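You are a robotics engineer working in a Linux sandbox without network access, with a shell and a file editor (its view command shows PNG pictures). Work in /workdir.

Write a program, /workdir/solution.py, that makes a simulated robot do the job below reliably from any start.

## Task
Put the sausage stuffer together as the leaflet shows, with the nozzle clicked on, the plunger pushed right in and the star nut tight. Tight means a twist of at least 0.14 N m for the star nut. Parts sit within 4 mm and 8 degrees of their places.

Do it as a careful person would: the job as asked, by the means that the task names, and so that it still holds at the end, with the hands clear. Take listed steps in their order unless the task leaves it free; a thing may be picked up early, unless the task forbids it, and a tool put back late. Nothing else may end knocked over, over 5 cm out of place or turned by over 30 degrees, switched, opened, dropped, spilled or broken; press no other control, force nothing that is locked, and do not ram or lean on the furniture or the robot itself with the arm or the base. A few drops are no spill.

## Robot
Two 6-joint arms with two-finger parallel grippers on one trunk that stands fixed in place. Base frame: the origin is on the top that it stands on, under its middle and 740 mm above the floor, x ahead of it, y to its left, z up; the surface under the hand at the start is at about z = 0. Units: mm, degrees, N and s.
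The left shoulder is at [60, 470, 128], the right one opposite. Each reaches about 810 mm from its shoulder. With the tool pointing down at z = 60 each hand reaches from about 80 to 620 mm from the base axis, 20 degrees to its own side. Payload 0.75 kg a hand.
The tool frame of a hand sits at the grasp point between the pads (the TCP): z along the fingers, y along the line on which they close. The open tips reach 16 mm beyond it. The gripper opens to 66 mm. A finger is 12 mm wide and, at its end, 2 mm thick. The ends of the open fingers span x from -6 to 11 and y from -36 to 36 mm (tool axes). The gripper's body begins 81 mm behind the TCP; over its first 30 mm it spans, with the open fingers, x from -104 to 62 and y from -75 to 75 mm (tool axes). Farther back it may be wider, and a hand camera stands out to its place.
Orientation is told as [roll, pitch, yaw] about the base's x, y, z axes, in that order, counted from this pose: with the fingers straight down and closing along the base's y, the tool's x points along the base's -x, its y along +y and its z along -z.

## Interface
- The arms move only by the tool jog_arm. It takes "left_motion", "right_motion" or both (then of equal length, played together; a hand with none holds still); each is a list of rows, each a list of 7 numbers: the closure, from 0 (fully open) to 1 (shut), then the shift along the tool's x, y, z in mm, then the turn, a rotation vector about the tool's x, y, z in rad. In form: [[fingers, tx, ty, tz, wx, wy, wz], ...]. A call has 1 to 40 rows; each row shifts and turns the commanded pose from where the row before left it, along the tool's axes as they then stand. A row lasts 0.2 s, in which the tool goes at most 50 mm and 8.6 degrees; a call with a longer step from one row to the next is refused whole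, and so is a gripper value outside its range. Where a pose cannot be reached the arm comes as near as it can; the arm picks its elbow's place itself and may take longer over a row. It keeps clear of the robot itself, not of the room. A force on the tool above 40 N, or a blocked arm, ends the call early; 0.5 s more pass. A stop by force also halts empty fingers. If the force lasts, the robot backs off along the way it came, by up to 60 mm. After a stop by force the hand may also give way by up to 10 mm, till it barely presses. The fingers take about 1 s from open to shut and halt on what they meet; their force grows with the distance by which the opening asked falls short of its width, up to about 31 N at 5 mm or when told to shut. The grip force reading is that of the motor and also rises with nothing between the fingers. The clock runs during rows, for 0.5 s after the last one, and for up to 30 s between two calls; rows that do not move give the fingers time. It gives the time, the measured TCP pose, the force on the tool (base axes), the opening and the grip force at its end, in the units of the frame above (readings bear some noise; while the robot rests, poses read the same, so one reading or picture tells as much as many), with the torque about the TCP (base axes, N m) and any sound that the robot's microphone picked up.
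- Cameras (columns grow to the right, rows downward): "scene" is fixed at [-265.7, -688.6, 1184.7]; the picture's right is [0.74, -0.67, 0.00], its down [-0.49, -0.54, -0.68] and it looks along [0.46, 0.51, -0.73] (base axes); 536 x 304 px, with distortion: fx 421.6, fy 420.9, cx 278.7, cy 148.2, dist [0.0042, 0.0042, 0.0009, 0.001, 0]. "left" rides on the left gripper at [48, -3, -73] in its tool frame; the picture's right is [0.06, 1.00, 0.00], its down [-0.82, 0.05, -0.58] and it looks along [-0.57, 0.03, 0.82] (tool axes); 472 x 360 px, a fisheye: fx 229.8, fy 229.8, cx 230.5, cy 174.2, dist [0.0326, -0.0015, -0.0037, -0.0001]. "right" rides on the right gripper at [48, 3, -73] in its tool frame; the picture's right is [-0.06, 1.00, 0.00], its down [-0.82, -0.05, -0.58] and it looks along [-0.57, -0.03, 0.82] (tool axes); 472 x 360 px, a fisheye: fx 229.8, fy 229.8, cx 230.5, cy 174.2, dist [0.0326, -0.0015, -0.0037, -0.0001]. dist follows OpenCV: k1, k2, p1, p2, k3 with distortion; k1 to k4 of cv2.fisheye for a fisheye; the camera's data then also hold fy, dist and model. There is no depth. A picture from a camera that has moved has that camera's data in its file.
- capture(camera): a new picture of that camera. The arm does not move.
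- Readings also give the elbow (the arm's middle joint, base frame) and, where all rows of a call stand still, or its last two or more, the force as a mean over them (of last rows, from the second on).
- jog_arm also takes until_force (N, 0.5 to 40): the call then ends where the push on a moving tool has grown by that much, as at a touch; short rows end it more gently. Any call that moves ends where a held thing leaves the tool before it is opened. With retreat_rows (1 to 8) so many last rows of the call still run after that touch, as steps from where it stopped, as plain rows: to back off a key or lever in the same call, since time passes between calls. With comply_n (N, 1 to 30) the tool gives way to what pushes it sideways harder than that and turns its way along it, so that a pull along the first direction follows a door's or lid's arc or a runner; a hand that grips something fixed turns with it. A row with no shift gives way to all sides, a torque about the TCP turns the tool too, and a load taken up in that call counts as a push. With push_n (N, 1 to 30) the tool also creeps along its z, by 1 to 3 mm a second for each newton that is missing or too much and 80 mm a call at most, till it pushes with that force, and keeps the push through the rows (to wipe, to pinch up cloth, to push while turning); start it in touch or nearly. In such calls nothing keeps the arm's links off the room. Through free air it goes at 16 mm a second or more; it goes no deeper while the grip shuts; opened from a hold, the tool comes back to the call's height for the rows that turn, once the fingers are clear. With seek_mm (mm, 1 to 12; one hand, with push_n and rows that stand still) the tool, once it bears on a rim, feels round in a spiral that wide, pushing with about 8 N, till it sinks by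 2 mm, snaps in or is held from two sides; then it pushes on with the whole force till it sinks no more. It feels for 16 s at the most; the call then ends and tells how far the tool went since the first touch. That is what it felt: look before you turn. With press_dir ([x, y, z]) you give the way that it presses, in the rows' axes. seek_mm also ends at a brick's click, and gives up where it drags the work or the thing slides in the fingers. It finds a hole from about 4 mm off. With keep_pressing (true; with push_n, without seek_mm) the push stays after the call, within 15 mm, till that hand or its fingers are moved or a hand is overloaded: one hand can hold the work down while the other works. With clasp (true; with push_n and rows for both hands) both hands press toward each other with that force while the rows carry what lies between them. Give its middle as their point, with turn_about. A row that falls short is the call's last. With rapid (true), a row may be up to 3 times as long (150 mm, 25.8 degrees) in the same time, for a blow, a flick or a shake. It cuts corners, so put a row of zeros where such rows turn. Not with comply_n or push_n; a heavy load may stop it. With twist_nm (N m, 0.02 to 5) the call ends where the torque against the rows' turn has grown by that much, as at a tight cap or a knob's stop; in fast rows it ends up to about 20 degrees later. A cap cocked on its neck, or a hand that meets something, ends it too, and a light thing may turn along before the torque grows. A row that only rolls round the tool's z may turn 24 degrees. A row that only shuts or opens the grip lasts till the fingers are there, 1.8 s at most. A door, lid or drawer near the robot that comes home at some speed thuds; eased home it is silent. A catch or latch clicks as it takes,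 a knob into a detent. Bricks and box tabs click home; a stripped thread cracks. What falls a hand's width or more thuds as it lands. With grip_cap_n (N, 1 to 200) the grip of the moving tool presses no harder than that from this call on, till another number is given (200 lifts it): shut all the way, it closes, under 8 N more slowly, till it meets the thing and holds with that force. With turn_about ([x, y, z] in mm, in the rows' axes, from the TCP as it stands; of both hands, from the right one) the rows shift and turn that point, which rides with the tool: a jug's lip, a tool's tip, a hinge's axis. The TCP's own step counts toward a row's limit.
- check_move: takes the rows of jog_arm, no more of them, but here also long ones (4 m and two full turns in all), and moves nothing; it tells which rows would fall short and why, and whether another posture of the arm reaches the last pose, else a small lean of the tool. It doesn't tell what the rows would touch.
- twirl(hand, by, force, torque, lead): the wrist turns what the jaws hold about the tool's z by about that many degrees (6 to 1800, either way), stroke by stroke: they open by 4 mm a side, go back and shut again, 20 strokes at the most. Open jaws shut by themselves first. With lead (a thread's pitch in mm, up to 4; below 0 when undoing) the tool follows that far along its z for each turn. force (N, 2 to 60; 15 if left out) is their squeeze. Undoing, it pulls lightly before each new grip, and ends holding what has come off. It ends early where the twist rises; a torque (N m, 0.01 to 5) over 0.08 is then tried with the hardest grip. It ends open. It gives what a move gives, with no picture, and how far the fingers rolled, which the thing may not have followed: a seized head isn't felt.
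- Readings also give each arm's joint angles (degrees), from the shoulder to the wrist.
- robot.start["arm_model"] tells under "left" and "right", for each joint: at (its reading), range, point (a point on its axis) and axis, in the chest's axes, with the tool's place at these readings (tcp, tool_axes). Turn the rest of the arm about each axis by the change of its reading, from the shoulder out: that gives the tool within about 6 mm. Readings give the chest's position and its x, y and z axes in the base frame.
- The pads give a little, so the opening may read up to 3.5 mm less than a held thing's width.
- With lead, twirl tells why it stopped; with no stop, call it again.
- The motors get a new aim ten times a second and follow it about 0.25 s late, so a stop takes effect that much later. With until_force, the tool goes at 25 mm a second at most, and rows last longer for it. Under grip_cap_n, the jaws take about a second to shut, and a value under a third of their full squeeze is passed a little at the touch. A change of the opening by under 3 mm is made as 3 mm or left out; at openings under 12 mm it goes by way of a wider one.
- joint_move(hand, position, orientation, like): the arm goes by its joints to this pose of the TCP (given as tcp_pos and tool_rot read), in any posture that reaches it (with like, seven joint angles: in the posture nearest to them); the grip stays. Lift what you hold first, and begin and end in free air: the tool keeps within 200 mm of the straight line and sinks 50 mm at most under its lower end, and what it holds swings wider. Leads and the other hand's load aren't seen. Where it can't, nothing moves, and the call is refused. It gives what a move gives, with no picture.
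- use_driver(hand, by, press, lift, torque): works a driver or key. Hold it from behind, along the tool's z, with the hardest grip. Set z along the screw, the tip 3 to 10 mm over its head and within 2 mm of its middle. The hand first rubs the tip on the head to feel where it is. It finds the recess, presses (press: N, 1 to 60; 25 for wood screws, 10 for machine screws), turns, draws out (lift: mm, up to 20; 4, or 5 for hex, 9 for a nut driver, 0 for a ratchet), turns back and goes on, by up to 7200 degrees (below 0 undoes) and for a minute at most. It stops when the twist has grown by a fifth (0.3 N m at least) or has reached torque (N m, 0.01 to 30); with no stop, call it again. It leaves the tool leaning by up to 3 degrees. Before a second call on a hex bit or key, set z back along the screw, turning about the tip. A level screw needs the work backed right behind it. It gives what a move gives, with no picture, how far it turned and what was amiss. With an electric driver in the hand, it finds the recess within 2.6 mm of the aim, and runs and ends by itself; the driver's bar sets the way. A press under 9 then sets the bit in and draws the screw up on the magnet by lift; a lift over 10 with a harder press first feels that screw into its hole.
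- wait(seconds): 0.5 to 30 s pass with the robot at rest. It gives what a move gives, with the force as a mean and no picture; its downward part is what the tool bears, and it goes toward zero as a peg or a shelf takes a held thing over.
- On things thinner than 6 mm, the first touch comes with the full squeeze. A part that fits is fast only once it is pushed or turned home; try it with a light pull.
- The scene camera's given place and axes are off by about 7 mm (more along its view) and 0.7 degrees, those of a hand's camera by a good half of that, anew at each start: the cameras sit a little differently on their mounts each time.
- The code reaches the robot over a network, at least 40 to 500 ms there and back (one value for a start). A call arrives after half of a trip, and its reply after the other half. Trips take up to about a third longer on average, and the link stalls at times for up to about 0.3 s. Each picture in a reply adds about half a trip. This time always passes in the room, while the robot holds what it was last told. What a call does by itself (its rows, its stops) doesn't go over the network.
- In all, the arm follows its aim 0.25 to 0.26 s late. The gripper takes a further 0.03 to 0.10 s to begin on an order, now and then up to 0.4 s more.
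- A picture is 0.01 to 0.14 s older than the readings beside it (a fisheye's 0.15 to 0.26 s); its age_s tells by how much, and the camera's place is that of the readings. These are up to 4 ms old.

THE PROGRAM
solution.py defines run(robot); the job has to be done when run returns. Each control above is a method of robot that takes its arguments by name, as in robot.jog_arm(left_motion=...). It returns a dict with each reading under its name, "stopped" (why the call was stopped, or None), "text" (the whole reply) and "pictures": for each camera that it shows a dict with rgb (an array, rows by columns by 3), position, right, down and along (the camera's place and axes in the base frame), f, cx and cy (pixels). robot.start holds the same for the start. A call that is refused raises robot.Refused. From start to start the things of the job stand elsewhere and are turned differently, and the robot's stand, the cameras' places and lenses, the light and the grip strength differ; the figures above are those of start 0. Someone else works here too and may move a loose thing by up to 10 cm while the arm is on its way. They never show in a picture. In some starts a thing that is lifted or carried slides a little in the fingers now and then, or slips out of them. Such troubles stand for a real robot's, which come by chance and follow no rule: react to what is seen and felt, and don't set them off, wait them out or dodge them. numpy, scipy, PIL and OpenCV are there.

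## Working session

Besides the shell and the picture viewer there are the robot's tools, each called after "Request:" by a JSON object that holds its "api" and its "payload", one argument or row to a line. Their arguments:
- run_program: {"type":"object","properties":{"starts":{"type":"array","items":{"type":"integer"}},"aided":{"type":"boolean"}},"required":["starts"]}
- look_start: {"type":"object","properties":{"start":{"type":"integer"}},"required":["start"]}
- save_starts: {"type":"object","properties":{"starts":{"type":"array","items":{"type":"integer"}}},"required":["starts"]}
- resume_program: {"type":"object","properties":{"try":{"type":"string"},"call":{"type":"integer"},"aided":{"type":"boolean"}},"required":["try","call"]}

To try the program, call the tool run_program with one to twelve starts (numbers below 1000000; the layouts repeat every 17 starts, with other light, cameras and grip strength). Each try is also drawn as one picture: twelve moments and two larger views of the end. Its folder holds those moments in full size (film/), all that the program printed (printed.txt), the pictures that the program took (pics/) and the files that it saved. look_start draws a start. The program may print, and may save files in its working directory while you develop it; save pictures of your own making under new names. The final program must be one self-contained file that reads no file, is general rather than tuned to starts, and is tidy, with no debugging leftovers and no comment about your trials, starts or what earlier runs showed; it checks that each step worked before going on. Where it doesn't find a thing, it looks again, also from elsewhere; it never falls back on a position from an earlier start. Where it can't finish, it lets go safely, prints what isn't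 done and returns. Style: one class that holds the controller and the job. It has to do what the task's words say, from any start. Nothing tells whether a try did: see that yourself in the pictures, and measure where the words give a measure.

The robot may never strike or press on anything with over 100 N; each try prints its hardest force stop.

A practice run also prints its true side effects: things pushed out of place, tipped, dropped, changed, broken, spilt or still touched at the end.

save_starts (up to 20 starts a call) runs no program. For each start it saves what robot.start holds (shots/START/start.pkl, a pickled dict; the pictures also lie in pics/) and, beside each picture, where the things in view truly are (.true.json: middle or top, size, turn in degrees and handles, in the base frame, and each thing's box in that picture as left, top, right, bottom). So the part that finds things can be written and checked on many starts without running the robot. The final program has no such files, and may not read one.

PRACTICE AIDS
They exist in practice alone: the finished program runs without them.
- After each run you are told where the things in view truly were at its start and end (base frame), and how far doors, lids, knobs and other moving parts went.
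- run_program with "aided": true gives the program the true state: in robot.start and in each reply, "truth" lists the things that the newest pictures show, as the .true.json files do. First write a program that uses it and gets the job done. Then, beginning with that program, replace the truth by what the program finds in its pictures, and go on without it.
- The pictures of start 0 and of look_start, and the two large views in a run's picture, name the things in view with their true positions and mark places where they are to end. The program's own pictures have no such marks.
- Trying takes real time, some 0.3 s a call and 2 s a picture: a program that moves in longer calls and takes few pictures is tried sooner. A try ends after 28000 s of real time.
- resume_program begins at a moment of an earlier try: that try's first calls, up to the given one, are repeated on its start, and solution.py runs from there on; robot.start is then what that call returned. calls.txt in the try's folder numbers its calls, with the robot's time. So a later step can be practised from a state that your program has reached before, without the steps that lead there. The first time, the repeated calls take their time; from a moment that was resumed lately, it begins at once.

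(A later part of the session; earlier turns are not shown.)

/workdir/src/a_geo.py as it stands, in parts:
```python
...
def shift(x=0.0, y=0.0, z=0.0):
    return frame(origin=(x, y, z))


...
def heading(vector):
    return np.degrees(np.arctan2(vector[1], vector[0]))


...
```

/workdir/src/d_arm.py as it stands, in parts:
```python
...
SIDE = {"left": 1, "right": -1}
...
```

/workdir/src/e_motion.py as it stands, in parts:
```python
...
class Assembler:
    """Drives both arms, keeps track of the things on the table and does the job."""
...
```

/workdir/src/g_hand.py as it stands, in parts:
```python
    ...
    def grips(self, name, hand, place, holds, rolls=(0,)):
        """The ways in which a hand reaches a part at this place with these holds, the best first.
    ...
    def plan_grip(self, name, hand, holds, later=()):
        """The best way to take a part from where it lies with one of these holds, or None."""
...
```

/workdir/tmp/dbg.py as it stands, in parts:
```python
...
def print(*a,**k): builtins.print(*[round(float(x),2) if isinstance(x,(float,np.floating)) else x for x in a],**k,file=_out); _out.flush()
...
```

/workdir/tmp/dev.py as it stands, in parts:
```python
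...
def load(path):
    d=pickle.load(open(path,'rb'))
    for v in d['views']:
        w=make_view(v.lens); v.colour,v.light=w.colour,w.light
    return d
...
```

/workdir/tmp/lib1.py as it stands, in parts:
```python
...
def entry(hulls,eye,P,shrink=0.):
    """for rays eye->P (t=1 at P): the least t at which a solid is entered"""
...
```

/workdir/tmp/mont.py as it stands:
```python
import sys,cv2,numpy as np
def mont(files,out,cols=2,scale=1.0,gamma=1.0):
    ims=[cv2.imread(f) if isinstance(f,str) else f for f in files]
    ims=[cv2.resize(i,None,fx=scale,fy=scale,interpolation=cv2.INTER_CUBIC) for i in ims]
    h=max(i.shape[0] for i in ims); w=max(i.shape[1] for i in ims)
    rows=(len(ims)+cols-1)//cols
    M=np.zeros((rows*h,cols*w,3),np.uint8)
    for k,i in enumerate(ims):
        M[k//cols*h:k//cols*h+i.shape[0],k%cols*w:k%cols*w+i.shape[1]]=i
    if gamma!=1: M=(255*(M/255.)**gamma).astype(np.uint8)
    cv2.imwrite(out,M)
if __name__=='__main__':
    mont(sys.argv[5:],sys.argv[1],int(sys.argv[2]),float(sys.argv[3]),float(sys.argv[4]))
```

```bash
cd /workdir; cat src/g_hand.py
```

```text
    def survey(self):
        """Looks over the table for all loose parts, so that the hands keep clear of them."""
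        loose = [name for name in PARTS if name not in self.places or self.places[name][2, 3] < BORE_Z - 10]
        views = [self.look(hand, (*spot, 0), 330, slant=20) for hand, spot in LOOKOUTS]
        self.places = {name: pose for name, pose in self.places.items() if name not in loose}
        for name in loose:
            found = search(name, PARTS[name].heights, views, self.hiders())
            if found:
                self.places[name] = found.pose
                self.note(name, found.pose[:3, 3], heading(found.pose[:, 0]), found.support)

    def locate(self, name):
        """Searches the table for a part, first where it was last, till it shows in the middle of a picture."""
        hint, heights = self.places.pop(name, None), PARTS[name].heights
        lookouts = [(hand, spot + self.chance.uniform(-70, 70, 2)) for hand, spot in 2 * LOOKOUTS]
        if hint is not None:
            lookouts.sort(key=lambda lookout: np.linalg.norm(lookout[1] - hint[:2, 3]))
            heights += (hint[2, 3],) * int(hint[2, 3] > heights[-1] + 10)
        for count in range(2 * len(lookouts)):
            if hint is None and not lookouts:
                break
            hand, spot = lookouts.pop(0) if hint is None else ("left" if hint[1, 3] > 0 else "right", hint[:2, 3])
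            way = np.r_[spot, 0] - SHOULDER[hand]
            if hint is not None and PARTS[name].sides == 1:    # a long part fits between the fingers lengthwise
                way = hint[:3, 0] * np.sign(hint[:3, 0] @ way)
            swing, slant = min(count, 3) * self.chance.uniform(-10, 10), 15
            if hint is not None and name == "lever" and count > 1:    # on its edge it hardly shows from above
                swing, slant = self.chance.choice((-60, 60)), 40
            view = self.look(hand, (*spot, 0), 300, heading(way) + swing, slant)
            found = search(name, heights, [view], self.hiders())
            hint = found.pose if found else None
            if found: self.note("located", view, found, name)  # self.note(
            if found and np.linalg.norm(hint[:2, 3] - spot) < 40:
                self.places[name], self.wood = hint, top_view([view], "wood", 4, [])
                return

    def locate_aloft(self, name, spot):
        """Searches about a spot from three sides, and tells whether the part lies raised on something there."""
        hand, target = "left" if spot[1] > 0 else "right", np.r_[spot[:2], 40]
        views = [self.look(hand, target, 270, heading(target - SHOULDER[hand]) + swing, slant)
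                 for swing, slant in ((0, 10), (-50, 40), (50, 40))]
        found = search_aloft(name, views, self.hiders(name))
        if found: self.note("aloft", views, found, name)  # self.note(
        if found:
            self.places[name] = found.pose
        return bool(found) and found.pose[2, 3] > PARTS[name].heights[-1] + 8

    def orient(self, *hands):
        """Measures these hands against the base, and what they hold against them. Gives the views."""
        views = []
        for hand in hands:
            view = self.snap(hand)
            model = view.pose
            view.slack = view.slack + spread(1.5, 0.4)
            if self.sight_base(view, learn=False):
                self.arms[hand].bias = view.pose @ inv(model)
                self.note("bias", dd(inv(self.tool(hand)) @ self.arms[hand].bias @ self.tool(hand)))
            views.append(view)
        if self.arms[hands[0]].load:
            self.gauge(hands[0], views)
        return views

    def measure(self, name, views, doubt):
        """Measures a part that stands near its known place, and tells whether it was there."""
        found = match(SHAPES[name], self.places[name], views, self.hiders(name) + self.loads(), doubt)
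        self.note("part", views, found, name, dd(inv(self.seat(name)) @ found.pose))
        if found.support > 0.5 and found.weight > 15:
            self.places[name] = found.pose
        return found.support > 0.5 and found.weight > 15

    # ------------------------------------------------------------ taking and holding

    def fingers(self, hand, width):
        """Opens or shuts the grip to this width."""
        arm = self.arms[hand]
        arm.closure = 1 - width / OPENING
        self.reading = self.robot.jog_arm(**{hand + "_motion": [[arm.closure, 0, 0, 0, 0, 0, 0]] * 3})

    def holds(self, name, hand, goals=()):
        """The tool's poses on a part with which a hand can bring it to these poses, the best first."""
        part, options = PARTS[name], []
        facings = [part.facing] if goals or part.sides > 1 else [0, 180]
        for spot, facing, lean in itertools.product(part.spots, facings, range(-10, 41, 5)):
            hold = holding(spot, facing, lean, part.depth)
            cost = abs(spot - part.spots[0]) / 30 + ((lean - part.lean) / 15) ** 2
            options.append(Record(hold=hold, cost=cost + max((self.strain(hand, goal @ hold) for goal in goals), default=0)))
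        return sorted((option for option in options if option.cost < np.inf), key=lambda option: option.cost)

    def grips(self, name, hand, place, holds, rolls=(0,)):
        """The ways in which a hand reaches a part at this place with these holds, the best first.

        `take` is the tool's pose on the lying part; it differs from `hold` by a turn that the part's symmetry allows.
        """
        part, plans = PARTS[name], []
        for option, roll, side in itertools.product(holds, rolls, range(part.sides)):
            take = turn(Z, 360 * side / part.sides) @ turn(X, roll) @ option.hold
            cost = option.cost + (roll / (15 if part.round else 4)) ** 2 + max(self.strain(hand, shift(z=z) @ place @ take) for z in (0, 60))
            if cost < np.inf:
                plans.append(Record(cost=cost, hold=option.hold, take=take, tool=place @ take))
        return sorted(plans, key=lambda plan: plan.cost)

    def first_clear(self, name, hand, plans, least, later=()):
        """The first of these grips that leaves the hand so many mm of room, and more toward the `later` things; or None."""
        gape = PARTS[name].gape
        return next((plan for plan in plans if apart(hand_shapes(plan.tool, gape), later) > least + 12
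                     and self.clearance(hand, plan.tool, gape, name, -least - 4) > least), None)

    def plan_grip(self, name, hand, holds, later=()):
        """The best way to take a part from where it lies with one of these holds, or None."""
        part, place = PARTS[name], self.places[name]
        plans = self.grips(name, hand, place, holds, range(-30, 31, 5) if part.round else range(-20, 21, 5))
        feet = [TIP + (x, side * y, 0) for x in (-8, 0, 8) for y in np.linspace(part.width / 2 + 4, part.gape / 2 + 6, 3) for side in (1, -1)]
        for plan in plans if place[2, 3] - part.depth < 16 else ():
            plan.cost += 20 * plan_at(self.wood, apply(plan.tool, feet)).mean()
        plans = sorted(plans, key=lambda plan: plan.cost + self.wary * self.chance.uniform(0, 2))[:80]
        return self.first_clear(name, hand, plans[:30], 6, later) or self.first_clear(name, hand, plans, -4, later)

    def spot(self, name, hand, doubt):
        """Measures a lying part again from where the hand stands, and makes sure that it shows no better elsewhere."""
        view, hiders = self.snap(hand), self.hiders(name)
        found = recognise(name, self.places[name], view, hiders, doubt)
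        self.note("spot", view, found, name)
        rival = PARTS[name].sides == 1 and found.support < 0.8 and search(name, [found.pose[2, 3]], [view], hiders)
        outdone = rival and rival.support > found.support + 0.08 and np.linalg.norm((rival.pose - found.pose)[:3, 3]) > 10
        sunken = apply(found.pose, SHAPES[name].skin)[:, 2].min() < -8
        fallen = name in TOPPLERS and tilt_of(found.pose) > FALLEN    # it is seen from the side, in the hand's shadow
        if outdone or sunken or found.weight < 12 or found.support + 0.4 * found.likeness < (0.65 if fallen else 0.82):
            raise Setback(f"the {name} has moved")
        self.places[name] = found.pose

    def hover(self, name, hand, tool):
        """Brings the open hand over the pose in which it is to take a part, and measures the part from there."""
        self.fingers(hand, OPENING)
        self.travel(hand, raised(hand, tool, self.places[name][2, 3] + 85))
        self.spot(name, hand, spread((6, 5, 5), (0.1 if PARTS[name].round else 3, 2, 3)))

    def grasp(self, name, hand, take, gape, width):
        """Lowers the hovering hand to a pose in the part's axes, watching the part, and shuts it on that width."""
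        self.fingers(hand, gape)
        for height in (38, 4):
            tool = self.places[name] @ take
            goal = shift(*height * unit(Z - tool[2, 1] * tool[:3, 1])) @ tool    # the way down lies midway between the fingers
            self.glide(hand, goal, speed=15)
            self.settle(hand, goal, TIP, (1.0, 1.5))
            self.spot(name, hand, spread(2, (0.1 if PARTS[name].round else 1.5, 1, 1.5)))
        self.arms[hand].touching = True
        self.settle(hand, self.places[name] @ take, TIP, (1.2, 0.8), tries=6)
        if apply(self.tool(hand), TIP)[2] > apply(self.places[name] @ take, TIP)[2] + 4:
            raise Setback(f"the fingers land on something by the {name}")
        self.fingers(hand, 0)
        self.note("shut", self.reading[hand + "_grip_width"], self.reading[hand + "_finger_force"], dd(inv(self.places[name] @ take) @ self.tool(hand)))
        if abs(self.reading[hand + "_grip_width"] - width) > 5:
            raise Setback(f"the {name} is not between the fingers")

    def take_up(self, name, hand, pose, height):
        """Lifts the part that the hand has shut on, and that lies in this pose."""
        arm, here = self.arms[hand], self.tool(hand)
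        if arm.source is None or pose[2, 3] < BORE_Z - 10:    # what comes off the base is not to be laid back there
            arm.source = here
        del self.places[name]
        arm.load, arm.grip, arm.touching = name, inv(here) @ pose, False
        arm.grip[1, 3] = 0
        arm.first_grip = arm.grip
        self.glide(hand, shift(z=height) @ here, speed=15)

    def pick(self, name, hand, plan, holds):
        """Takes a part and lifts it. The plan is made anew, with one of these holds, once the hand has seen it closely."""
        self.note("plan", plan.cost, dd(plan.hold), dd(plan.take))
        self.hover(name, hand, plan.tool)
        first, plan = plan, self.plan_grip(name, hand, holds) or plan
        if angle(first.tool[:3, 1], plan.tool[:3, 1]) > 45:
            self.hover(name, hand, plan.tool)
        self.note("replan", plan.cost, dd(plan.hold), dd(plan.take))
        self.grasp(name, hand, plan.take, PARTS[name].gape, PARTS[name].width)
        self.take_up(name, hand, self.places[name] @ plan.take @ inv(plan.hold), 60)
        self.gauge(hand, [self.snap(hand)])

    def gripping(self, hand):
        return abs(self.reading[hand + "_grip_width"] - PARTS[self.arms[hand].load].width) < 5

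    def swing(self, hand):
        """By how many degrees the held part has swung about the pads since it was taken."""
        arm = self.arms[hand]
        return np.degrees(untwist(arm.grip @ inv(arm.first_grip))[4])

    def sight_load(self, hand, views, swings=(0,)):
        """Measures how the held part sits in the fingers, swung by about one of these angles, and tells whether it shows there."""
        arm, tool = self.arms[hand], self.tool(hand)
        part, body = PARTS[arm.load], SHAPES[arm.load]
        if not self.gripping(hand):
            raise Setback(f"the {arm.load} has slipped out")
        if len(views) == 1:
            views[0].slack = np.zeros((6, 6))
        slip = spread((2.5, 1, 2.5), (0.1 if part.round else 1, 3, 1 if part.sides == 1 else 6))
        found = match(body, tool @ arm.grip, views, self.hiders(), slip)
        self.note("gauge", views, found, arm.load, self.reading[hand + "_grip_width"], dd(inv(tool @ arm.grip) @ found.pose))
        if found.support < 0.7:
            farther = max((match(body, tool @ swung(arm.grip, swing), views, self.hiders(), 9 * slip) for swing in swings),
                          key=lambda fitted: fitted.weight * fitted.support)
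            self.note("gauge9", views, farther, arm.load, len(swings), dd(inv(tool @ arm.grip) @ farther.pose))
            found = farther if farther.support > found.support + 0.06 else found
        # A plunger that hangs head down has the dark end of its rod right before the lens.
        blinded = arm.load == "plunger" and views[0].hand == hand and likeness("plunger", found.pose, views[0], [("black", 0, 0)]) > 0.42
        if found.support < part.shows or blinded:
            return False
        arm.grip = inv(tool) @ found.pose
        return True

    def show_load(self, hand):
        """Holds a part that may hang any way up to the other hand's camera, and tells whether it shows there."""
        shown = upright((280, 80 * SIDE[hand], 260), -20 * SIDE[hand])
        self.glide(hand, raised(hand, self.tool(hand), 260), speed=15)
        self.travel(hand, shown)
        view = self.look(OTHER[hand], shown[:3, 3] - 30 * Z, 280, slant=70)
        return self.sight_load(hand, [view], range(-105, 106, 15))

    def gauge(self, hand, views):
        """Measures the held part, and makes sure that it still sits about as it was taken."""
        if not self.sight_load(hand, views):
            raise Setback(f"the {self.arms[hand].load} does not show in the fingers")
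        if abs(self.swing(hand)) > ASKEW:
            raise Setback(f"the {self.arms[hand].load} has swung in the fingers")

    def held(self, hand, seat):
        """The held part's pose in the axes of a seat."""
        return inv(seat) @ self.tool(hand) @ self.arms[hand].grip

    def bring(self, hand, goal, point=(0, 0, 0), within=(0.7, 1.5)):
        """Brings a point of the held part to where it is in this pose."""
        grip = self.arms[hand].grip
        if np.linalg.norm(apply(self.held(hand, goal), point) - point) > 5:
            self.glide(hand, goal @ inv(grip), speed=10)
        self.settle(hand, goal @ inv(grip), apply(grip, point), within)
        self.note("bring", dd(self.held(hand, goal)), apply(self.held(hand, goal), point) - point, self.reading[hand + "_force"])

    def release(self, hand, width=None):
        """Lets go of the held part and draws the hand up from it."""
        arm, here = self.arms[hand], self.tool(hand)
        name, arm.load = arm.load, None
        self.places[name] = here @ arm.grip
        self.press(hand, here, TIP, np.zeros(3))
        self.fingers(hand, width or PARTS[name].gape)
        if abs(here[2, 1]) > 0.3:    # one finger lies under the part
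            self.glide(hand, here @ shift(z=-25), speed=8)
        self.withdraw(hand)

    def withdraw(self, hand):
        """Draws a hand straight up into free air, where it opens if it is empty."""
        arm, here = self.arms[hand], self.tool(hand)
        arm.touching, arm.way_out = False, None
        self.glide(hand, raised(hand, here, min(here[2, 3] + 70, 170)), speed=12)
        if not arm.load:
            self.fingers(hand, OPENING)

    def bare_poses(self, name, hands):
        """Poses for a part on the bare table, with their margins: between the arms for two hands, else on the hand's own side."""
        part, poses = PARTS[name], []
        middle = np.array([290, 320 * np.mean([SIDE[hand] for hand in hands]), 0])
        views = [self.look(hand, middle + ahead * X, 380, slant=20) for hand, ahead in zip(hands, (-40, 40))]
        self.wood = np.maximum(self.wood, top_view(views, "wood", 4, []))
        bare = cv2.morphologyEx(np.uint8(top_view(views, "table", 0, self.hiders(name)) > 0.4), cv2.MORPH_CLOSE, np.ones((3, 3)))
        room = cv2.distanceTransform(bare, cv2.DIST_L2, 3) * CELL
        for x, y in middle[:2] + list(itertools.product(range(-165, 166, 15), range(-150, 151, 15))):
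            for yaw in range(0, 360 // part.sides, 15) if plan_at(room, (x, y))[0] > 30 else ():
                pose = shift(x, y, -SHAPES[name].skin[:, 2].min()) @ turn(Z, yaw)
                poses.append((pose, min(plan_at(room, apply(pose, SHAPES[name].skin[::3])).min(), plan_at(room, (x, y))[0] - 25)))
        return [(pose, margin) for pose, margin in poses if margin > 5]

    def free_spot(self, name, giver, gives, taker, takes, later=()):
        """The giver's grip on a part at a free spot, where the taker can have it with one of its holds."""
        poses, options = self.bare_poses(name, (giver, taker)), []
        for k in self.chance.permutation(len(poses))[:2400 // PARTS[name].sides]:
            pose, margin = poses[k]
            given = self.grips(name, giver, pose, gives)
            taken = given and self.grips(name, taker, pose, takes)
            if taken:
                options.append((40 / margin + given[0].cost + taken[0].cost, given[:15], taken[:15]))
        for least in (9, 0):
            for _, given, taken in sorted(options, key=lambda option: option[0])[:120]:
                plan = self.first_clear(name, giver, given, least)
                if plan and self.first_clear(name, taker, taken, least, later):
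                    self.note("relay", _, least, dd(plan.tool @ inv(plan.hold)), dd(plan.hold))
                    return plan
        raise Setback(f"there is no room to lay the {name} down")

    def tilts(self, name, hand, level, facing):
        """The tool's poses, by their tilt about the x of a level frame, in which a hand can hold a fallen part there."""
        poses = {}
        for tilt in range(-45, 46, 5):
            pose = level @ turn(X, tilt) @ holding(0, facing, 0, 3)
            wrist = apply(pose, WRIST.skin[::5])
            if (max(self.strain(hand, shift(z=z) @ pose) for z in (0, 60)) < 6
                    and (wrist[:, 2] > np.where(plan_at(self.wood, wrist) > 0.5, REST_HEIGHT, 8)).all()
                    and self.clearance(hand, pose, TOPPLERS[name].gape, name, -8) > 6):
                poses[tilt] = pose
        return poses

    def roll_back(self, name):
        """Takes a fallen part and rolls it toward the right way up. Where there is too little room, it goes to a free spot."""
        part, place = TOPPLERS[name], self.places[name]
        fall = tilt_of(place)
        level = shift(*apply(place, part.point)) @ turn(Z, heading(np.cross(Z, place[:3, 2]) if fall < 160 else place[:3, 0]))
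        starts, hand, facing = max(((self.tilts(name, hand, level, facing), hand, facing) for hand in SIDE for facing in part.facings),
                                   key=lambda option: len(option[0]))
        ends, cramped = starts, not starts or max(starts) - min(starts) < min(fall - 15, 60)
        self.note("roll", hand, facing, list(starts))
        if cramped and name == "plunger":    # it cannot be carried by its head, but its rod is square
            self.places[name] = min((place @ turn(X, roll) for roll in (0, 90, -90)), key=tilt_of)
            heads = [Record(hold=holding(part.point[0], facing, 0, 3), cost=0.0) for facing in part.facings]
            return self.move_aside(name, "right", heads)
        if not starts:
            raise Setback(f"the {name} has fallen out of reach")
        if cramped:    # a hand tilts best sideways, at half its reach
            spots = [pose[:3, 3] for pose, _ in sorted(self.bare_poses(name, (hand,)), key=lambda spot: -spot[1])[::4]]
            levels = [shift(*spot[:2], level[2, 3]) @ turn(Z, heading(spot - SHOULDER[hand]) + yaw) for spot in spots for yaw in (0, 180)
                      if 310 < np.linalg.norm((spot - SHOULDER[hand])[:2]) < 460]
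            ends = max([starts, *(self.tilts(name, hand, level, facing) for level in levels[:30])], key=len)
        start, end = starts[max(starts)], ends[min(ends, key=lambda tilt: abs(fall + tilt - max(starts)))]
        end = shift(z=max(0, -apply(end @ inv(start) @ place, SHAPES[name].skin)[:, 2].min())) @ end
        self.note("rolling", max(starts), list(ends), end[:3, 3])
        self.hover(name, hand, start)
        self.grasp(name, hand, inv(place) @ start, part.gape, part.width)
        self.take_up(name, hand, self.places[name], 14)
        if ends is not starts:
            self.travel(hand, shift(z=50) @ end)
        self.glide(hand, shift(z=14) @ end, speed=15, point=TIP)
        self.sink(hand, TIP, apply(end, TIP)[2] - 1, 2)
        self.release(hand, part.gape)

    def attitude(self, name):
        """Looks at a lying part closely from several sides, and gives its fit."""
        place, hiders = self.places[name], self.hiders(name)
        middle, hand = place[:3, 3], "left" if place[1, 3] > 0 else "right"
        outward = middle - SHOULDER[hand]
        along = heading(place[:3, 0] * np.sign(place[:3, 0] @ outward))
        if name == "plunger":
            views = [self.look(hand, apply(place, PIN), 170, along + swing, 25) for swing in (-20, 20)]
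        elif name == "lever":
            views = [self.look(hand, middle, 210, along + swing, 45) for swing in (-50, 50)]
        else:
            views = [self.look(hand, middle, 150, heading(outward) + swing, slant) for swing, slant in ((-45, 45), (0, 10), (45, 45))]
        found = {"plunger": plunger_attitude, "lever": lever_attitude, "nut": nut_attitude}[name](place, views, hiders)
        self.note("attitude", views, Record(**{"weight": 0, **vars(found)}), name, tilt_of(found.pose))
        return found

    def find(self, name):
        """Finds a loose part. The lever may lean, and a dropped part may lie on others, or the wrong way up; then it is set right."""
        for count in range(6):
            last = self.places.get(name, self.places["base"])
            self.locate(name)
            last = self.places.get(name, last)
            doubtful = name not in self.places or count > 1 or self.wary and apart([(SHAPES[name], last)], self.hiders(name)) < 20
            aloft = doubtful and self.locate_aloft(name, last[:3, 3])
            if name not in self.places:
                raise Setback(f"the {name} was not found")
            if not (name == "lever" or self.wary and name in TOPPLERS) or name != "plunger" and (aloft or last[2, 3] > BORE_Z):
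                return
            found = self.attitude(name)
            if found.support < TOPPLERS[name].shows:
                del self.places[name]
                continue
            self.places[name] = found.pose
            if tilt_of(found.pose) < FALLEN:
                return
            self.roll_back(name)
        raise Setback(f"the {name} does not lie the right way up")

    def fetch(self, name, hand, goals):
        """Gets a part into a hand, so that it can bring it to these poses; if need be, the other hand passes it on."""
        arm, other, holds = self.arms[hand], OTHER[hand], self.holds(name, hand, goals)
        if not holds:
            raise Setback(f"the place of the {name} is out of reach")
        if (arm.load and self.sight_load(hand, [self.snap(hand)]) and abs(self.swing(hand)) < ASKEW
                and max(self.strain(hand, goal @ inv(arm.grip)) for goal in goals) < np.inf):
            return
        self.empty_hands()
        for _ in range(3):
            self.find(name)
            plan = self.plan_grip(name, hand, holds)
            if plan and (plan.cost < holds[0].cost + 10 or not self.plan_grip(name, other, self.holds(name, other))):
                return self.pick(name, hand, plan, holds)
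            self.pass_on(name, other, hand, holds)
        raise Setback(f"the {name} cannot be passed on")

    def pass_on(self, name, hand, taker, holds, later=()):
        """Lays a part on a free spot of the table, where the taker can have it with one of these holds."""
        arm = self.arms[hand]
        plans = filter(None, (self.plan_grip(name, hand, [option]) for option in self.holds(name, hand)))
        plans = sorted(plans, key=lambda plan: plan.cost)[:10]
        if not plans:
            self.survey()    # what seems to bar the way may have gone
            raise Setback(f"the {name} lies out of reach")
        spot = self.free_spot(name, hand, plans, taker, holds[:8], later)
        plan, pose = next(plan for plan in plans if plan.hold is spot.hold), spot.tool @ inv(spot.hold)
        self.pick(name, hand, plan, [plan])
        self.travel(hand, shift(z=65) @ pose @ inv(arm.grip))
        self.orient(hand)
        self.lay_down(hand, pose @ inv(arm.grip))

    def move_aside(self, name, hand, holds, later=()):
        """Moves a part to a free spot on this hand's side; from beyond its reach, the other hand brings it halfway."""
        if self.plan_grip(name, hand, self.holds(name, hand)):
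            self.pass_on(name, hand, hand, holds, later)
        else:
            self.pass_on(name, OTHER[hand], hand, self.holds(name, hand))

    def lay_down(self, hand, tool):
        """Lowers the held part on the table, where it lies when the tool is at this pose, and lets it go."""
        arm = self.arms[hand]
        pose = tool @ arm.grip
        self.bring(hand, shift(z=45) @ pose, within=(3, 4))
        self.bring(hand, shift(z=7) @ pose, within=(3, 3))
        self.sink(hand, arm.grip[:3, 3], pose[2, 3] - 2, 2)
        self.note("laid", dd(self.held(hand, pose)))
        self.release(hand)

    def swing_back(self, hand):
        """Stands the hanging end of a swung part where it lay, and leans the part over about it till it is nearly level.

        Tells whether the arm can do so.
        """
        arm = self.arms[hand]
        skin, grips = SHAPES[arm.load].skin, [swung(arm.grip, back) for back in np.linspace(0, -self.swing(hand), 9)]
        foot = skin[apply(arm.source @ grips[4], skin)[:, 2].argmin()]
        place = apply(arm.source @ grips[-1], foot) * (1, 1, 0)
        tools = [shift(*place - apply(arm.source @ grip, foot)) @ arm.source for grip in grips]
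        if max(self.strain(hand, tool) for tool in tools) == np.inf:
            return False
        self.travel(hand, raised(hand, tools[0], tools[0][2, 3] + 45))
        self.glide(hand, shift(z=18) @ tools[0], speed=10)
        self.sink(hand, apply(arm.grip, foot), -8, 2)
        lower = shift(z=self.tool(hand)[2, 3] - tools[0][2, 3] - 3)
        self.note("stands", self.swing(hand), lower[2, 3], self.reading[hand + "_force"])
        for grip, tool in zip(grips, tools):
            if (lower @ tool)[2, 3] > arm.source[2, 3] + 8:
                self.glide(hand, lower @ tool, speed=8)
                arm.grip = grip
                self.note("leans", self.swing(hand), dd(inv(lower @ tool) @ self.tool(hand)), self.reading[hand + "_force"])
        return True

    def feel_down(self, hand):
        """Lowers a part that may hang any way over where it was taken from, and lets go where it first bears."""
        source = self.arms[hand].source
        self.travel(hand, raised(hand, source, 240))
        for height in source[2, 3] + np.arange(165, 0, -15):
            self.glide(hand, raised(hand, source, height), speed=10)
            if not self.sink(hand, (0, 0, 0), height - 17, 3):
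                break
        self.release(hand)

    def empty_hands(self):
        """Lays what the hands hold back where it was taken from."""
        for hand, arm in self.arms.items():
            if not arm.load:
                continue
            shows = self.sight_load(hand, [self.snap(hand)]) or self.show_load(hand)
            if shows and (abs(self.swing(hand)) < ASKEW or self.swing_back(hand)):
                self.travel(hand, raised(hand, arm.source, arm.source[2, 3] + 65))
                self.lay_down(hand, arm.source)
            else:
                self.feel_down(hand)
```

```bash
cd /workdir; cat tmp/dev.py; cat mk.sh; cat tmp/dbg.py | head -120; cat tmp/x3.py; sed -n 1,60p src/e_motion.py
```

```text
import sys,pickle,glob,time
sys.path.insert(0,'/workdir/tmp')
from mont import mont
ORDER=['a_geo','b_shape','c_things','c_vision','c_find','d_arm','e_motion','f_look','g_hand','h_job']
import os
for _f in ORDER:
    if os.path.exists(f'/workdir/src/{_f}.py') and _f<'e': exec(compile(open(f'/workdir/src/{_f}.py').read(),_f,'exec'))
exec(compile(''.join(open(f'/workdir/src/{_f}.py').read() for _f in ORDER if _f>='e' and os.path.exists(f'/workdir/src/{_f}.py')),'cls','exec'))
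np.set_printoptions(suppress=True,linewidth=200,precision=2)
def draw(view,items,s=2,gamma=.75,hiders=(),mask=True,crop=None):
    im=cv2.resize(np.ascontiguousarray(view.lens['rgb'][:,:,::-1]),None,fx=s,fy=s,interpolation=cv2.INTER_CUBIC)
    im=(255*(im/255.)**gamma).astype(np.uint8)
    if mask:
        b=cv2.resize(view.blocked,None,fx=s,fy=s,interpolation=cv2.INTER_NEAREST); im[(b-cv2.erode(b,np.ones((2,2))))>0]=(255,0,255)
    for k,(m,T) in enumerate(items):
        v=seen_edges(view,m,T,[it for j,it in enumerate(items) if j!=k]+list(hiders))
        for p in v.pixels: cv2.circle(im,tuple(np.round(((p+.5)*s-.5)*16).astype(int)),int(6+2*s),[(0,255,0),(255,255,0),(0,255,255),(255,128,0)][k%4],-1,cv2.LINE_AA,4)
    if crop is not None:
        c,r=crop; c=project(view,apply(inv(view.pose),c)); r=np.ones(2,int)*r
        x,y=np.clip(c,r,np.array([472,360])-r).astype(int); im=im[(y-r[1])*s:(y+r[1])*s,(x-r[0])*s:(x+r[0])*s]
    return np.ascontiguousarray(im[::-1,::-1])
def readpose(r,h): return frame(Rotation.from_euler('xyz',r[h+'_tool_rot'],degrees=True).as_matrix(),r[h+'_tcp_pos'])@turn(Y,180)
def dd(T): return untwist(T)*[1,1,1,57.3,57.3,57.3]
import json
NAMES={'stuffer barrel':'barrel','plunger':'plunger','stuffer lever':'lever','sausage nozzle':'nozzle','star nut':'nut','leaflet':'leaflet'}
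def truth_of(st):
    out={}
    for f in glob.glob(f'/workdir/shots/{st%17}/pics/*.true.json'):
        for t in json.load(open(f))['things']: out[NAMES.get(t['name'],t['name'])]=t
    return out
def load(path):
    d=pickle.load(open(path,'rb'))
    for v in d['views']:
        w=make_view(v.lens); v.colour,v.light=w.colour,w.light
    return d
HEIGHT=dict(barrel=42,nozzle=30,plunger=32,lever=10,nut=11,leaflet=0)
def rect(v,T,xs,ys,s=10,plane=None):
    eye=apply(inv(T),v.pose[:3,3]); 
    side=unit(np.cross(X,eye*[0,1,1])) if plane is None else plane
    gx,gy=np.meshgrid(np.arange(xs[0],xs[1],1/s),np.arange(ys[0],ys[1],1/s))
    P=gx[...,None]*X+gy[...,None]*side
    im=cv2.remap(np.ascontiguousarray(v.lens['rgb'][:,:,::-1]),project(v,apply(inv(v.pose)@T,P)).astype(np.float32),None,cv2.INTER_CUBIC)
    for x in range(int(np.ceil(xs[0]/5))*5,xs[1],5):
        c=int((x-xs[0])*s); im[:12 if x%10 else 22,c]=(0,0,255); im[-12:,c]=(0,0,255); im[::6,c]=(0,255,0)
        if x%10==0: cv2.putText(im,str(x),(c+2,32),0,.45,(0,0,255),1)
    for y in range(int(np.ceil(ys[0]/5))*5,ys[1],5):
        im[int((y-ys[0])*s),::6]=(0,255,0)
    cv2.putText(im,'eye %d %d'%(eye[0],np.hypot(*eye[1:])),(5,im.shape[0]-18),0,.5,(0,0,0),1)
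    return im
def ray(v,px,py,s=1,off=(0,0)):
    """ray (camera axes) of a pixel in the rotated, scaled viewer picture"""
    u=471-(off[0]+(px+.5)/s-.5); w=359-(off[1]+(py+.5)/s-.5); L=v.lens
    p=cv2.fisheye.undistortPoints(np.array([[[u,w]]],float),np.array([[L['f'],0,L['cx']],[0,L['fy'],L['cy']],[0,0,1]]),np.array(L['dist'][:4],float))[0,0]
    return unit(np.r_[p,1])
def hit(v,T,r,axis,val):
    C=inv(T)@v.pose; d=C[:3,:3]@r; return C[:3,3]+d*(val-C[axis,3])/d[axis]
cd /workdir; cat src/a_geo.py src/b_shape.py src/c_things.py src/c_vision.py src/c_find.py src/[d-h]_*.py "$@" > solution.py; python3 -m py_compile solution.py


import pickle, time as _time, base64, zlib, traceback
np.set_printoptions(suppress=True,linewidth=200,precision=1)
def dd(T): return untwist(T)*[1,1,1,57.3,57.3,57.3]
import builtins
_out=open('dbg.txt','w')
def print(*a,**k): builtins.print(*[round(float(x),2) if isinstance(x,(float,np.floating)) else x for x in a],**k,file=_out); _out.flush()
class Proxy:
    def __init__(s,r): s._r=r; s.n=0; s.start=r.start; s.Refused=r.Refused; s.calls=[]
    def __getattr__(s,k):
        f=getattr(s._r,k)
        def g(**a):
            r=f(**a); s.n+=1
            s.calls.append((s.n,k,a,{q:x for q,x in r.items() if q not in('pictures','truth')}))
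            extra=[l for l in r['text'].split('\n') if not l.startswith(('time_s','left_','right_','chest','left joints','right joints'))]
            if (extra and k!='capture') or r['stopped']: print('   [%d] TEXT'%s.n,r['stopped'],extra)
            return r
        return g
class Dev(Assembler):
    log=[]
    def __init__(s,robot):
        super().__init__(Proxy(robot))
        if 'STATE' in globals():
            st=pickle.loads(zlib.decompress(base64.b64decode(STATE))); s.robot.n=st.pop('n'); vars(s).update(st)
            s.reading=s.robot._r.start
            if 'left_tcp_pos' not in s.reading: s.reading=st['reading']
    def mark(s,tag):
        st={k:v for k,v in vars(s).items() if k not in('robot',)}; st['n']=s.robot.n
        st['reading']={k:x for k,x in s.reading.items() if k not in('pictures','truth')}
        pickle.dump(st,open('state_%s.pkl'%tag,'wb')); print('MARK',tag,'call',s.robot.n,'t=%.0f'%s.reading['time_s'])
    def note(s,tag,view=None,found=None,*more):
        vs=view if isinstance(view,list) and view and isinstance(view[0],Record) else [view] if isinstance(view,Record) and hasattr(view,'lens') else []
        if vs:
            name='base' if tag=='base' else more[0]; view=vs[0]
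            for v in vs: v.fits=getattr(v,'fits',[])+[(name,inv(v.pose)@found.pose)]
            if tag=='base': print('  base#%d %s sup %.2f w %d'%(view.n,view.hand,found.support,found.weight),dd(inv(s.places['base'])@found.pose))
            else: print('  %s#%s s%.2f w%d l%.2f'%(tag,','.join(str(v.n) for v in vs),found.support,found.weight,getattr(found,'likeness',0)),found.pose[:3,3],'ypr %.1f %.1f %.1f'%(heading(found.pose[:,0]),np.degrees(np.arcsin(found.pose[2,0])),np.degrees(np.arcsin(found.pose[2,1]))),*more)
        else: print('%.0fs [%d]'%(s.reading['time_s'],s.robot.n),tag,*[x for x in (view,found,*more) if x is not None])
    def snap(s,hand):
        v=super().snap(hand); v.n=len(s.log); v.reading={k:x for k,x in s.reading.items() if k!='pictures'}; v.places=dict(s.places)
        v.arms=pickle.loads(pickle.dumps(s.arms)); s.log.append(v)
        for o in s.log[:-(17 if "leaflet" not in s.places else 7)]:
            if o.light is not None: o.colour=o.light=o.edge_maps=o.tones=None
        return v
    def dump(s):
        for v in s.log: v.colour=v.light=v.edge_maps=v.tones=None
        pickle.dump(dict(views=s.log,places=s.places,arms=s.arms,calls=s.robot.calls),open('log.pkl','wb'))
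def run(robot):
    a=Dev(robot); t=_time.process_time()
    try: script(a)
    except Exception: print(traceback.format_exc()); builtins.print(traceback.format_exc()[-300:])
    finally: a.dump(); print('cpu',_time.process_time()-t,'rss MB',__import__('resource').getrusage(0).ru_maxrss/1024)
def script(a): a.run()


# ---------------------------------------------------------------- the controller and the job

class Setback(Exception):
    """Something went wrong that another attempt may mend."""


class Assembler:
    """Drives both arms, keeps track of the things on the table and does the job."""

    def __init__(self, robot):
        self.robot = robot
        self.reading = robot.start
        self.arms = {hand: Record(closure=0.0, lag=np.zeros(6), offsets=np.zeros(6), seats=[], mount=np.eye(4), bias=np.eye(4),
                                  table=None, load=None, grip=None, first_grip=None, source=None, touching=False, way_out=None)
                     for hand in SIDE}
        self.sightings = []
        self.doubt = UNCALIBRATED
        self.places = {}
        self.clicked = False
        self.wary = False    # after a setback, things get a closer look
        self.chance = np.random.default_rng(0)    # varies the viewpoints, so that a second search sees something new
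        self.wood = np.zeros(TABLE.shape[:2], np.float32)

    # ------------------------------------------------------------ moving

    def joints(self, hand):
        rotation = Rotation.from_euler("xyz", self.reading[hand + "_tool_rot"], degrees=True).as_matrix()
        return joints_for(hand, frame(rotation, self.reading[hand + "_tcp_pos"]) @ turn(Y, 180))

    def tool(self, hand):
        """Where the tool truly is, as far as the calibration knows."""
        arm = self.arms[hand]
        return arm.bias @ chain(hand, self.joints(hand) + arm.offsets)[0]

    def joints_at(self, hand, pose):
        """What the joints read when the tool truly is at this pose."""
        arm = self.arms[hand]
        return joints_for(hand, inv(arm.bias) @ pose) - arm.offsets

    def strain(self, hand, pose):
        """How ill a tool pose suits the arm: near a joint's limit or full stretch it moves less well."""
        joints = joints_for(hand, pose) - self.arms[hand].offsets
        room = min((joints - JOINT_RANGE[0]).min(), (JOINT_RANGE[1] - joints).min())
        return np.inf if room < 3 else (max(0, 12 - room) / 8) ** 2 + (max(0, 70 - joints[2]) / 22) ** 2

    def drive(self, hand, aims):
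        """Aims the joints at each of these angles in turn, one row each."""
        arm, start = self.arms[hand], self.joints(hand)
        poses = [chain(hand, aim)[0] for aim in (start + arm.lag, *aims)]
        rows = [[arm.closure, *map(float, untwist(inv(first) @ second))] for first, second in zip(poses, poses[1:])]
        for first in range(0, len(rows), 40):
            self.reading = self.robot.jog_arm(**{hand + "_motion": rows[first:first + 40]})
            self.clicked = "heard: snap" in self.reading["text"] or self.clicked and "heard: pop" not in self.reading["text"]
            if self.reading["stopped"]:
                break
        stopped = self.reading["stopped"]
        if "out of reach" in self.reading["text"] and abs(aims[-1] - self.joints(hand)).max() > 4:
            stopped = f"the {hand} arm falls short"
```

```bash
cd /workdir; cat > tmp/t56.py <<'E'
exec(open('tmp/dev.py').read())
d=pickle.load(open('runs/068_start56/log.pkl','rb'))
class R: start=d['calls'][-1][3]
a=Assembler(R); a.note=lambda *x:None
st=pickle.load(open('runs/068_start56/state_check_nozzle.pkl','rb')); st.pop('n'); vars(a).update(st)
a.places=d['places']; a.arms=d['arms']; a.reading=R.start
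print({k:(v[:3,3],heading(v[:,0])) for k,v in a.places.items()})
a.wary=True
for hand in SIDE:
    print(hand,[round(p.cost,1) for p in filter(None,(a.plan_grip('plunger',hand,[o]) for o in a.holds('plunger',hand)))])
seat=a.seat('plunger'); entry=shift(133,0,.2)
holds=a.holds('plunger','right',[seat@entry@shift(z=50),seat@entry@shift(-55)])
print(len(holds),a.plan_grip('plunger','right',holds), len(a.grips('plunger','right',a.places['plunger'],holds)))
E
python3 tmp/t56.py; ls runs/068_start56/*.pkl
```

```text
{'base': (array([390.86,  95.94,   2.37]), np.float64(-90.15203169195543)), 'leaflet': (array([501., 255.,   0.]), np.float64(-81.0)), 'barrel': (array([373.8 , 171.29,  67.6 ]), np.float64(-90.30751760140686)), 'nozzle': (array([373.98, 276.53,  67.36]), np.float64(-90.27682804099543)), 'plunger': (array([ 282.11, -428.5 ,   16.15]), np.float64(-137.71225267780494)), 'lever': (array([ 421.61, -192.37,    5.92]), np.float64(88.46734367122626)), 'nut': (array([ 284.75, -352.08,    6.01]), np.float64(12.00723399525146))}
left []
right [np.float64(1.9), np.float64(1.3), np.float64(2.0), np.float64(1.6), np.float64(7.7), np.float64(2.6), np.float64(2.3), np.float64(7.7), np.float64(2.4), np.float64(1.7), np.float64(2.6), np.float64(16.1), np.float64(3.0), np.float64(2.2), np.float64(3.2), np.float64(26.8), np.float64(3.5), np.float64(27.7), np.float64(3.8), np.float64(8.9), np.float64(4.1), np.float64(27.8), np.float64(4.5), np.float64(27.9), np.float64(4.9), np.float64(28.2), np.float64(5.1), np.float64(17.4), np.float64(17.8), np.float64(29.2), np.float64(6.1), np.float64(6.7), np.float64(19.3), np.float64(5.4)]
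25 namespace(cost=np.float64(32.30475386573257), hold=array([[ 1.  , -0.  , -0.09, -3.52],
       [-0.  , -1.  ,  0.  ,  0.  ],
       [-0.09,  0.  , -1.  ,  5.68],
       [ 0.  ,  0.  ,  0.  ,  1.  ]]), take=array([[ 1.  , -0.  , -0.09, -3.52],
       [-0.03, -0.94, -0.34,  1.94],
       [-0.08,  0.34, -0.94,  5.34],
       [ 0.  ,  0.  ,  0.  ,  1.  ]]), tool=array([[  -0.75,   -0.64,   -0.13,  285.83],
       [  -0.65,    0.72,    0.24, -427.17],
       [  -0.06,    0.27,   -0.96,   21.53],
       [   0.  ,    0.  ,    0.  ,    1.  ]])) 0
runs/068_start56/log.pkl
runs/068_start56/state_check_nozzle.pkl
runs/068_start56/state_clear_nut.pkl
runs/068_start56/state_find_base.pkl
runs/068_start56/state_fit_barrel.pkl
runs/068_start56/state_fit_nozzle.pkl
runs/068_start56/state_plungerheld.pkl
runs/068_start56/state_survey.pkl
```

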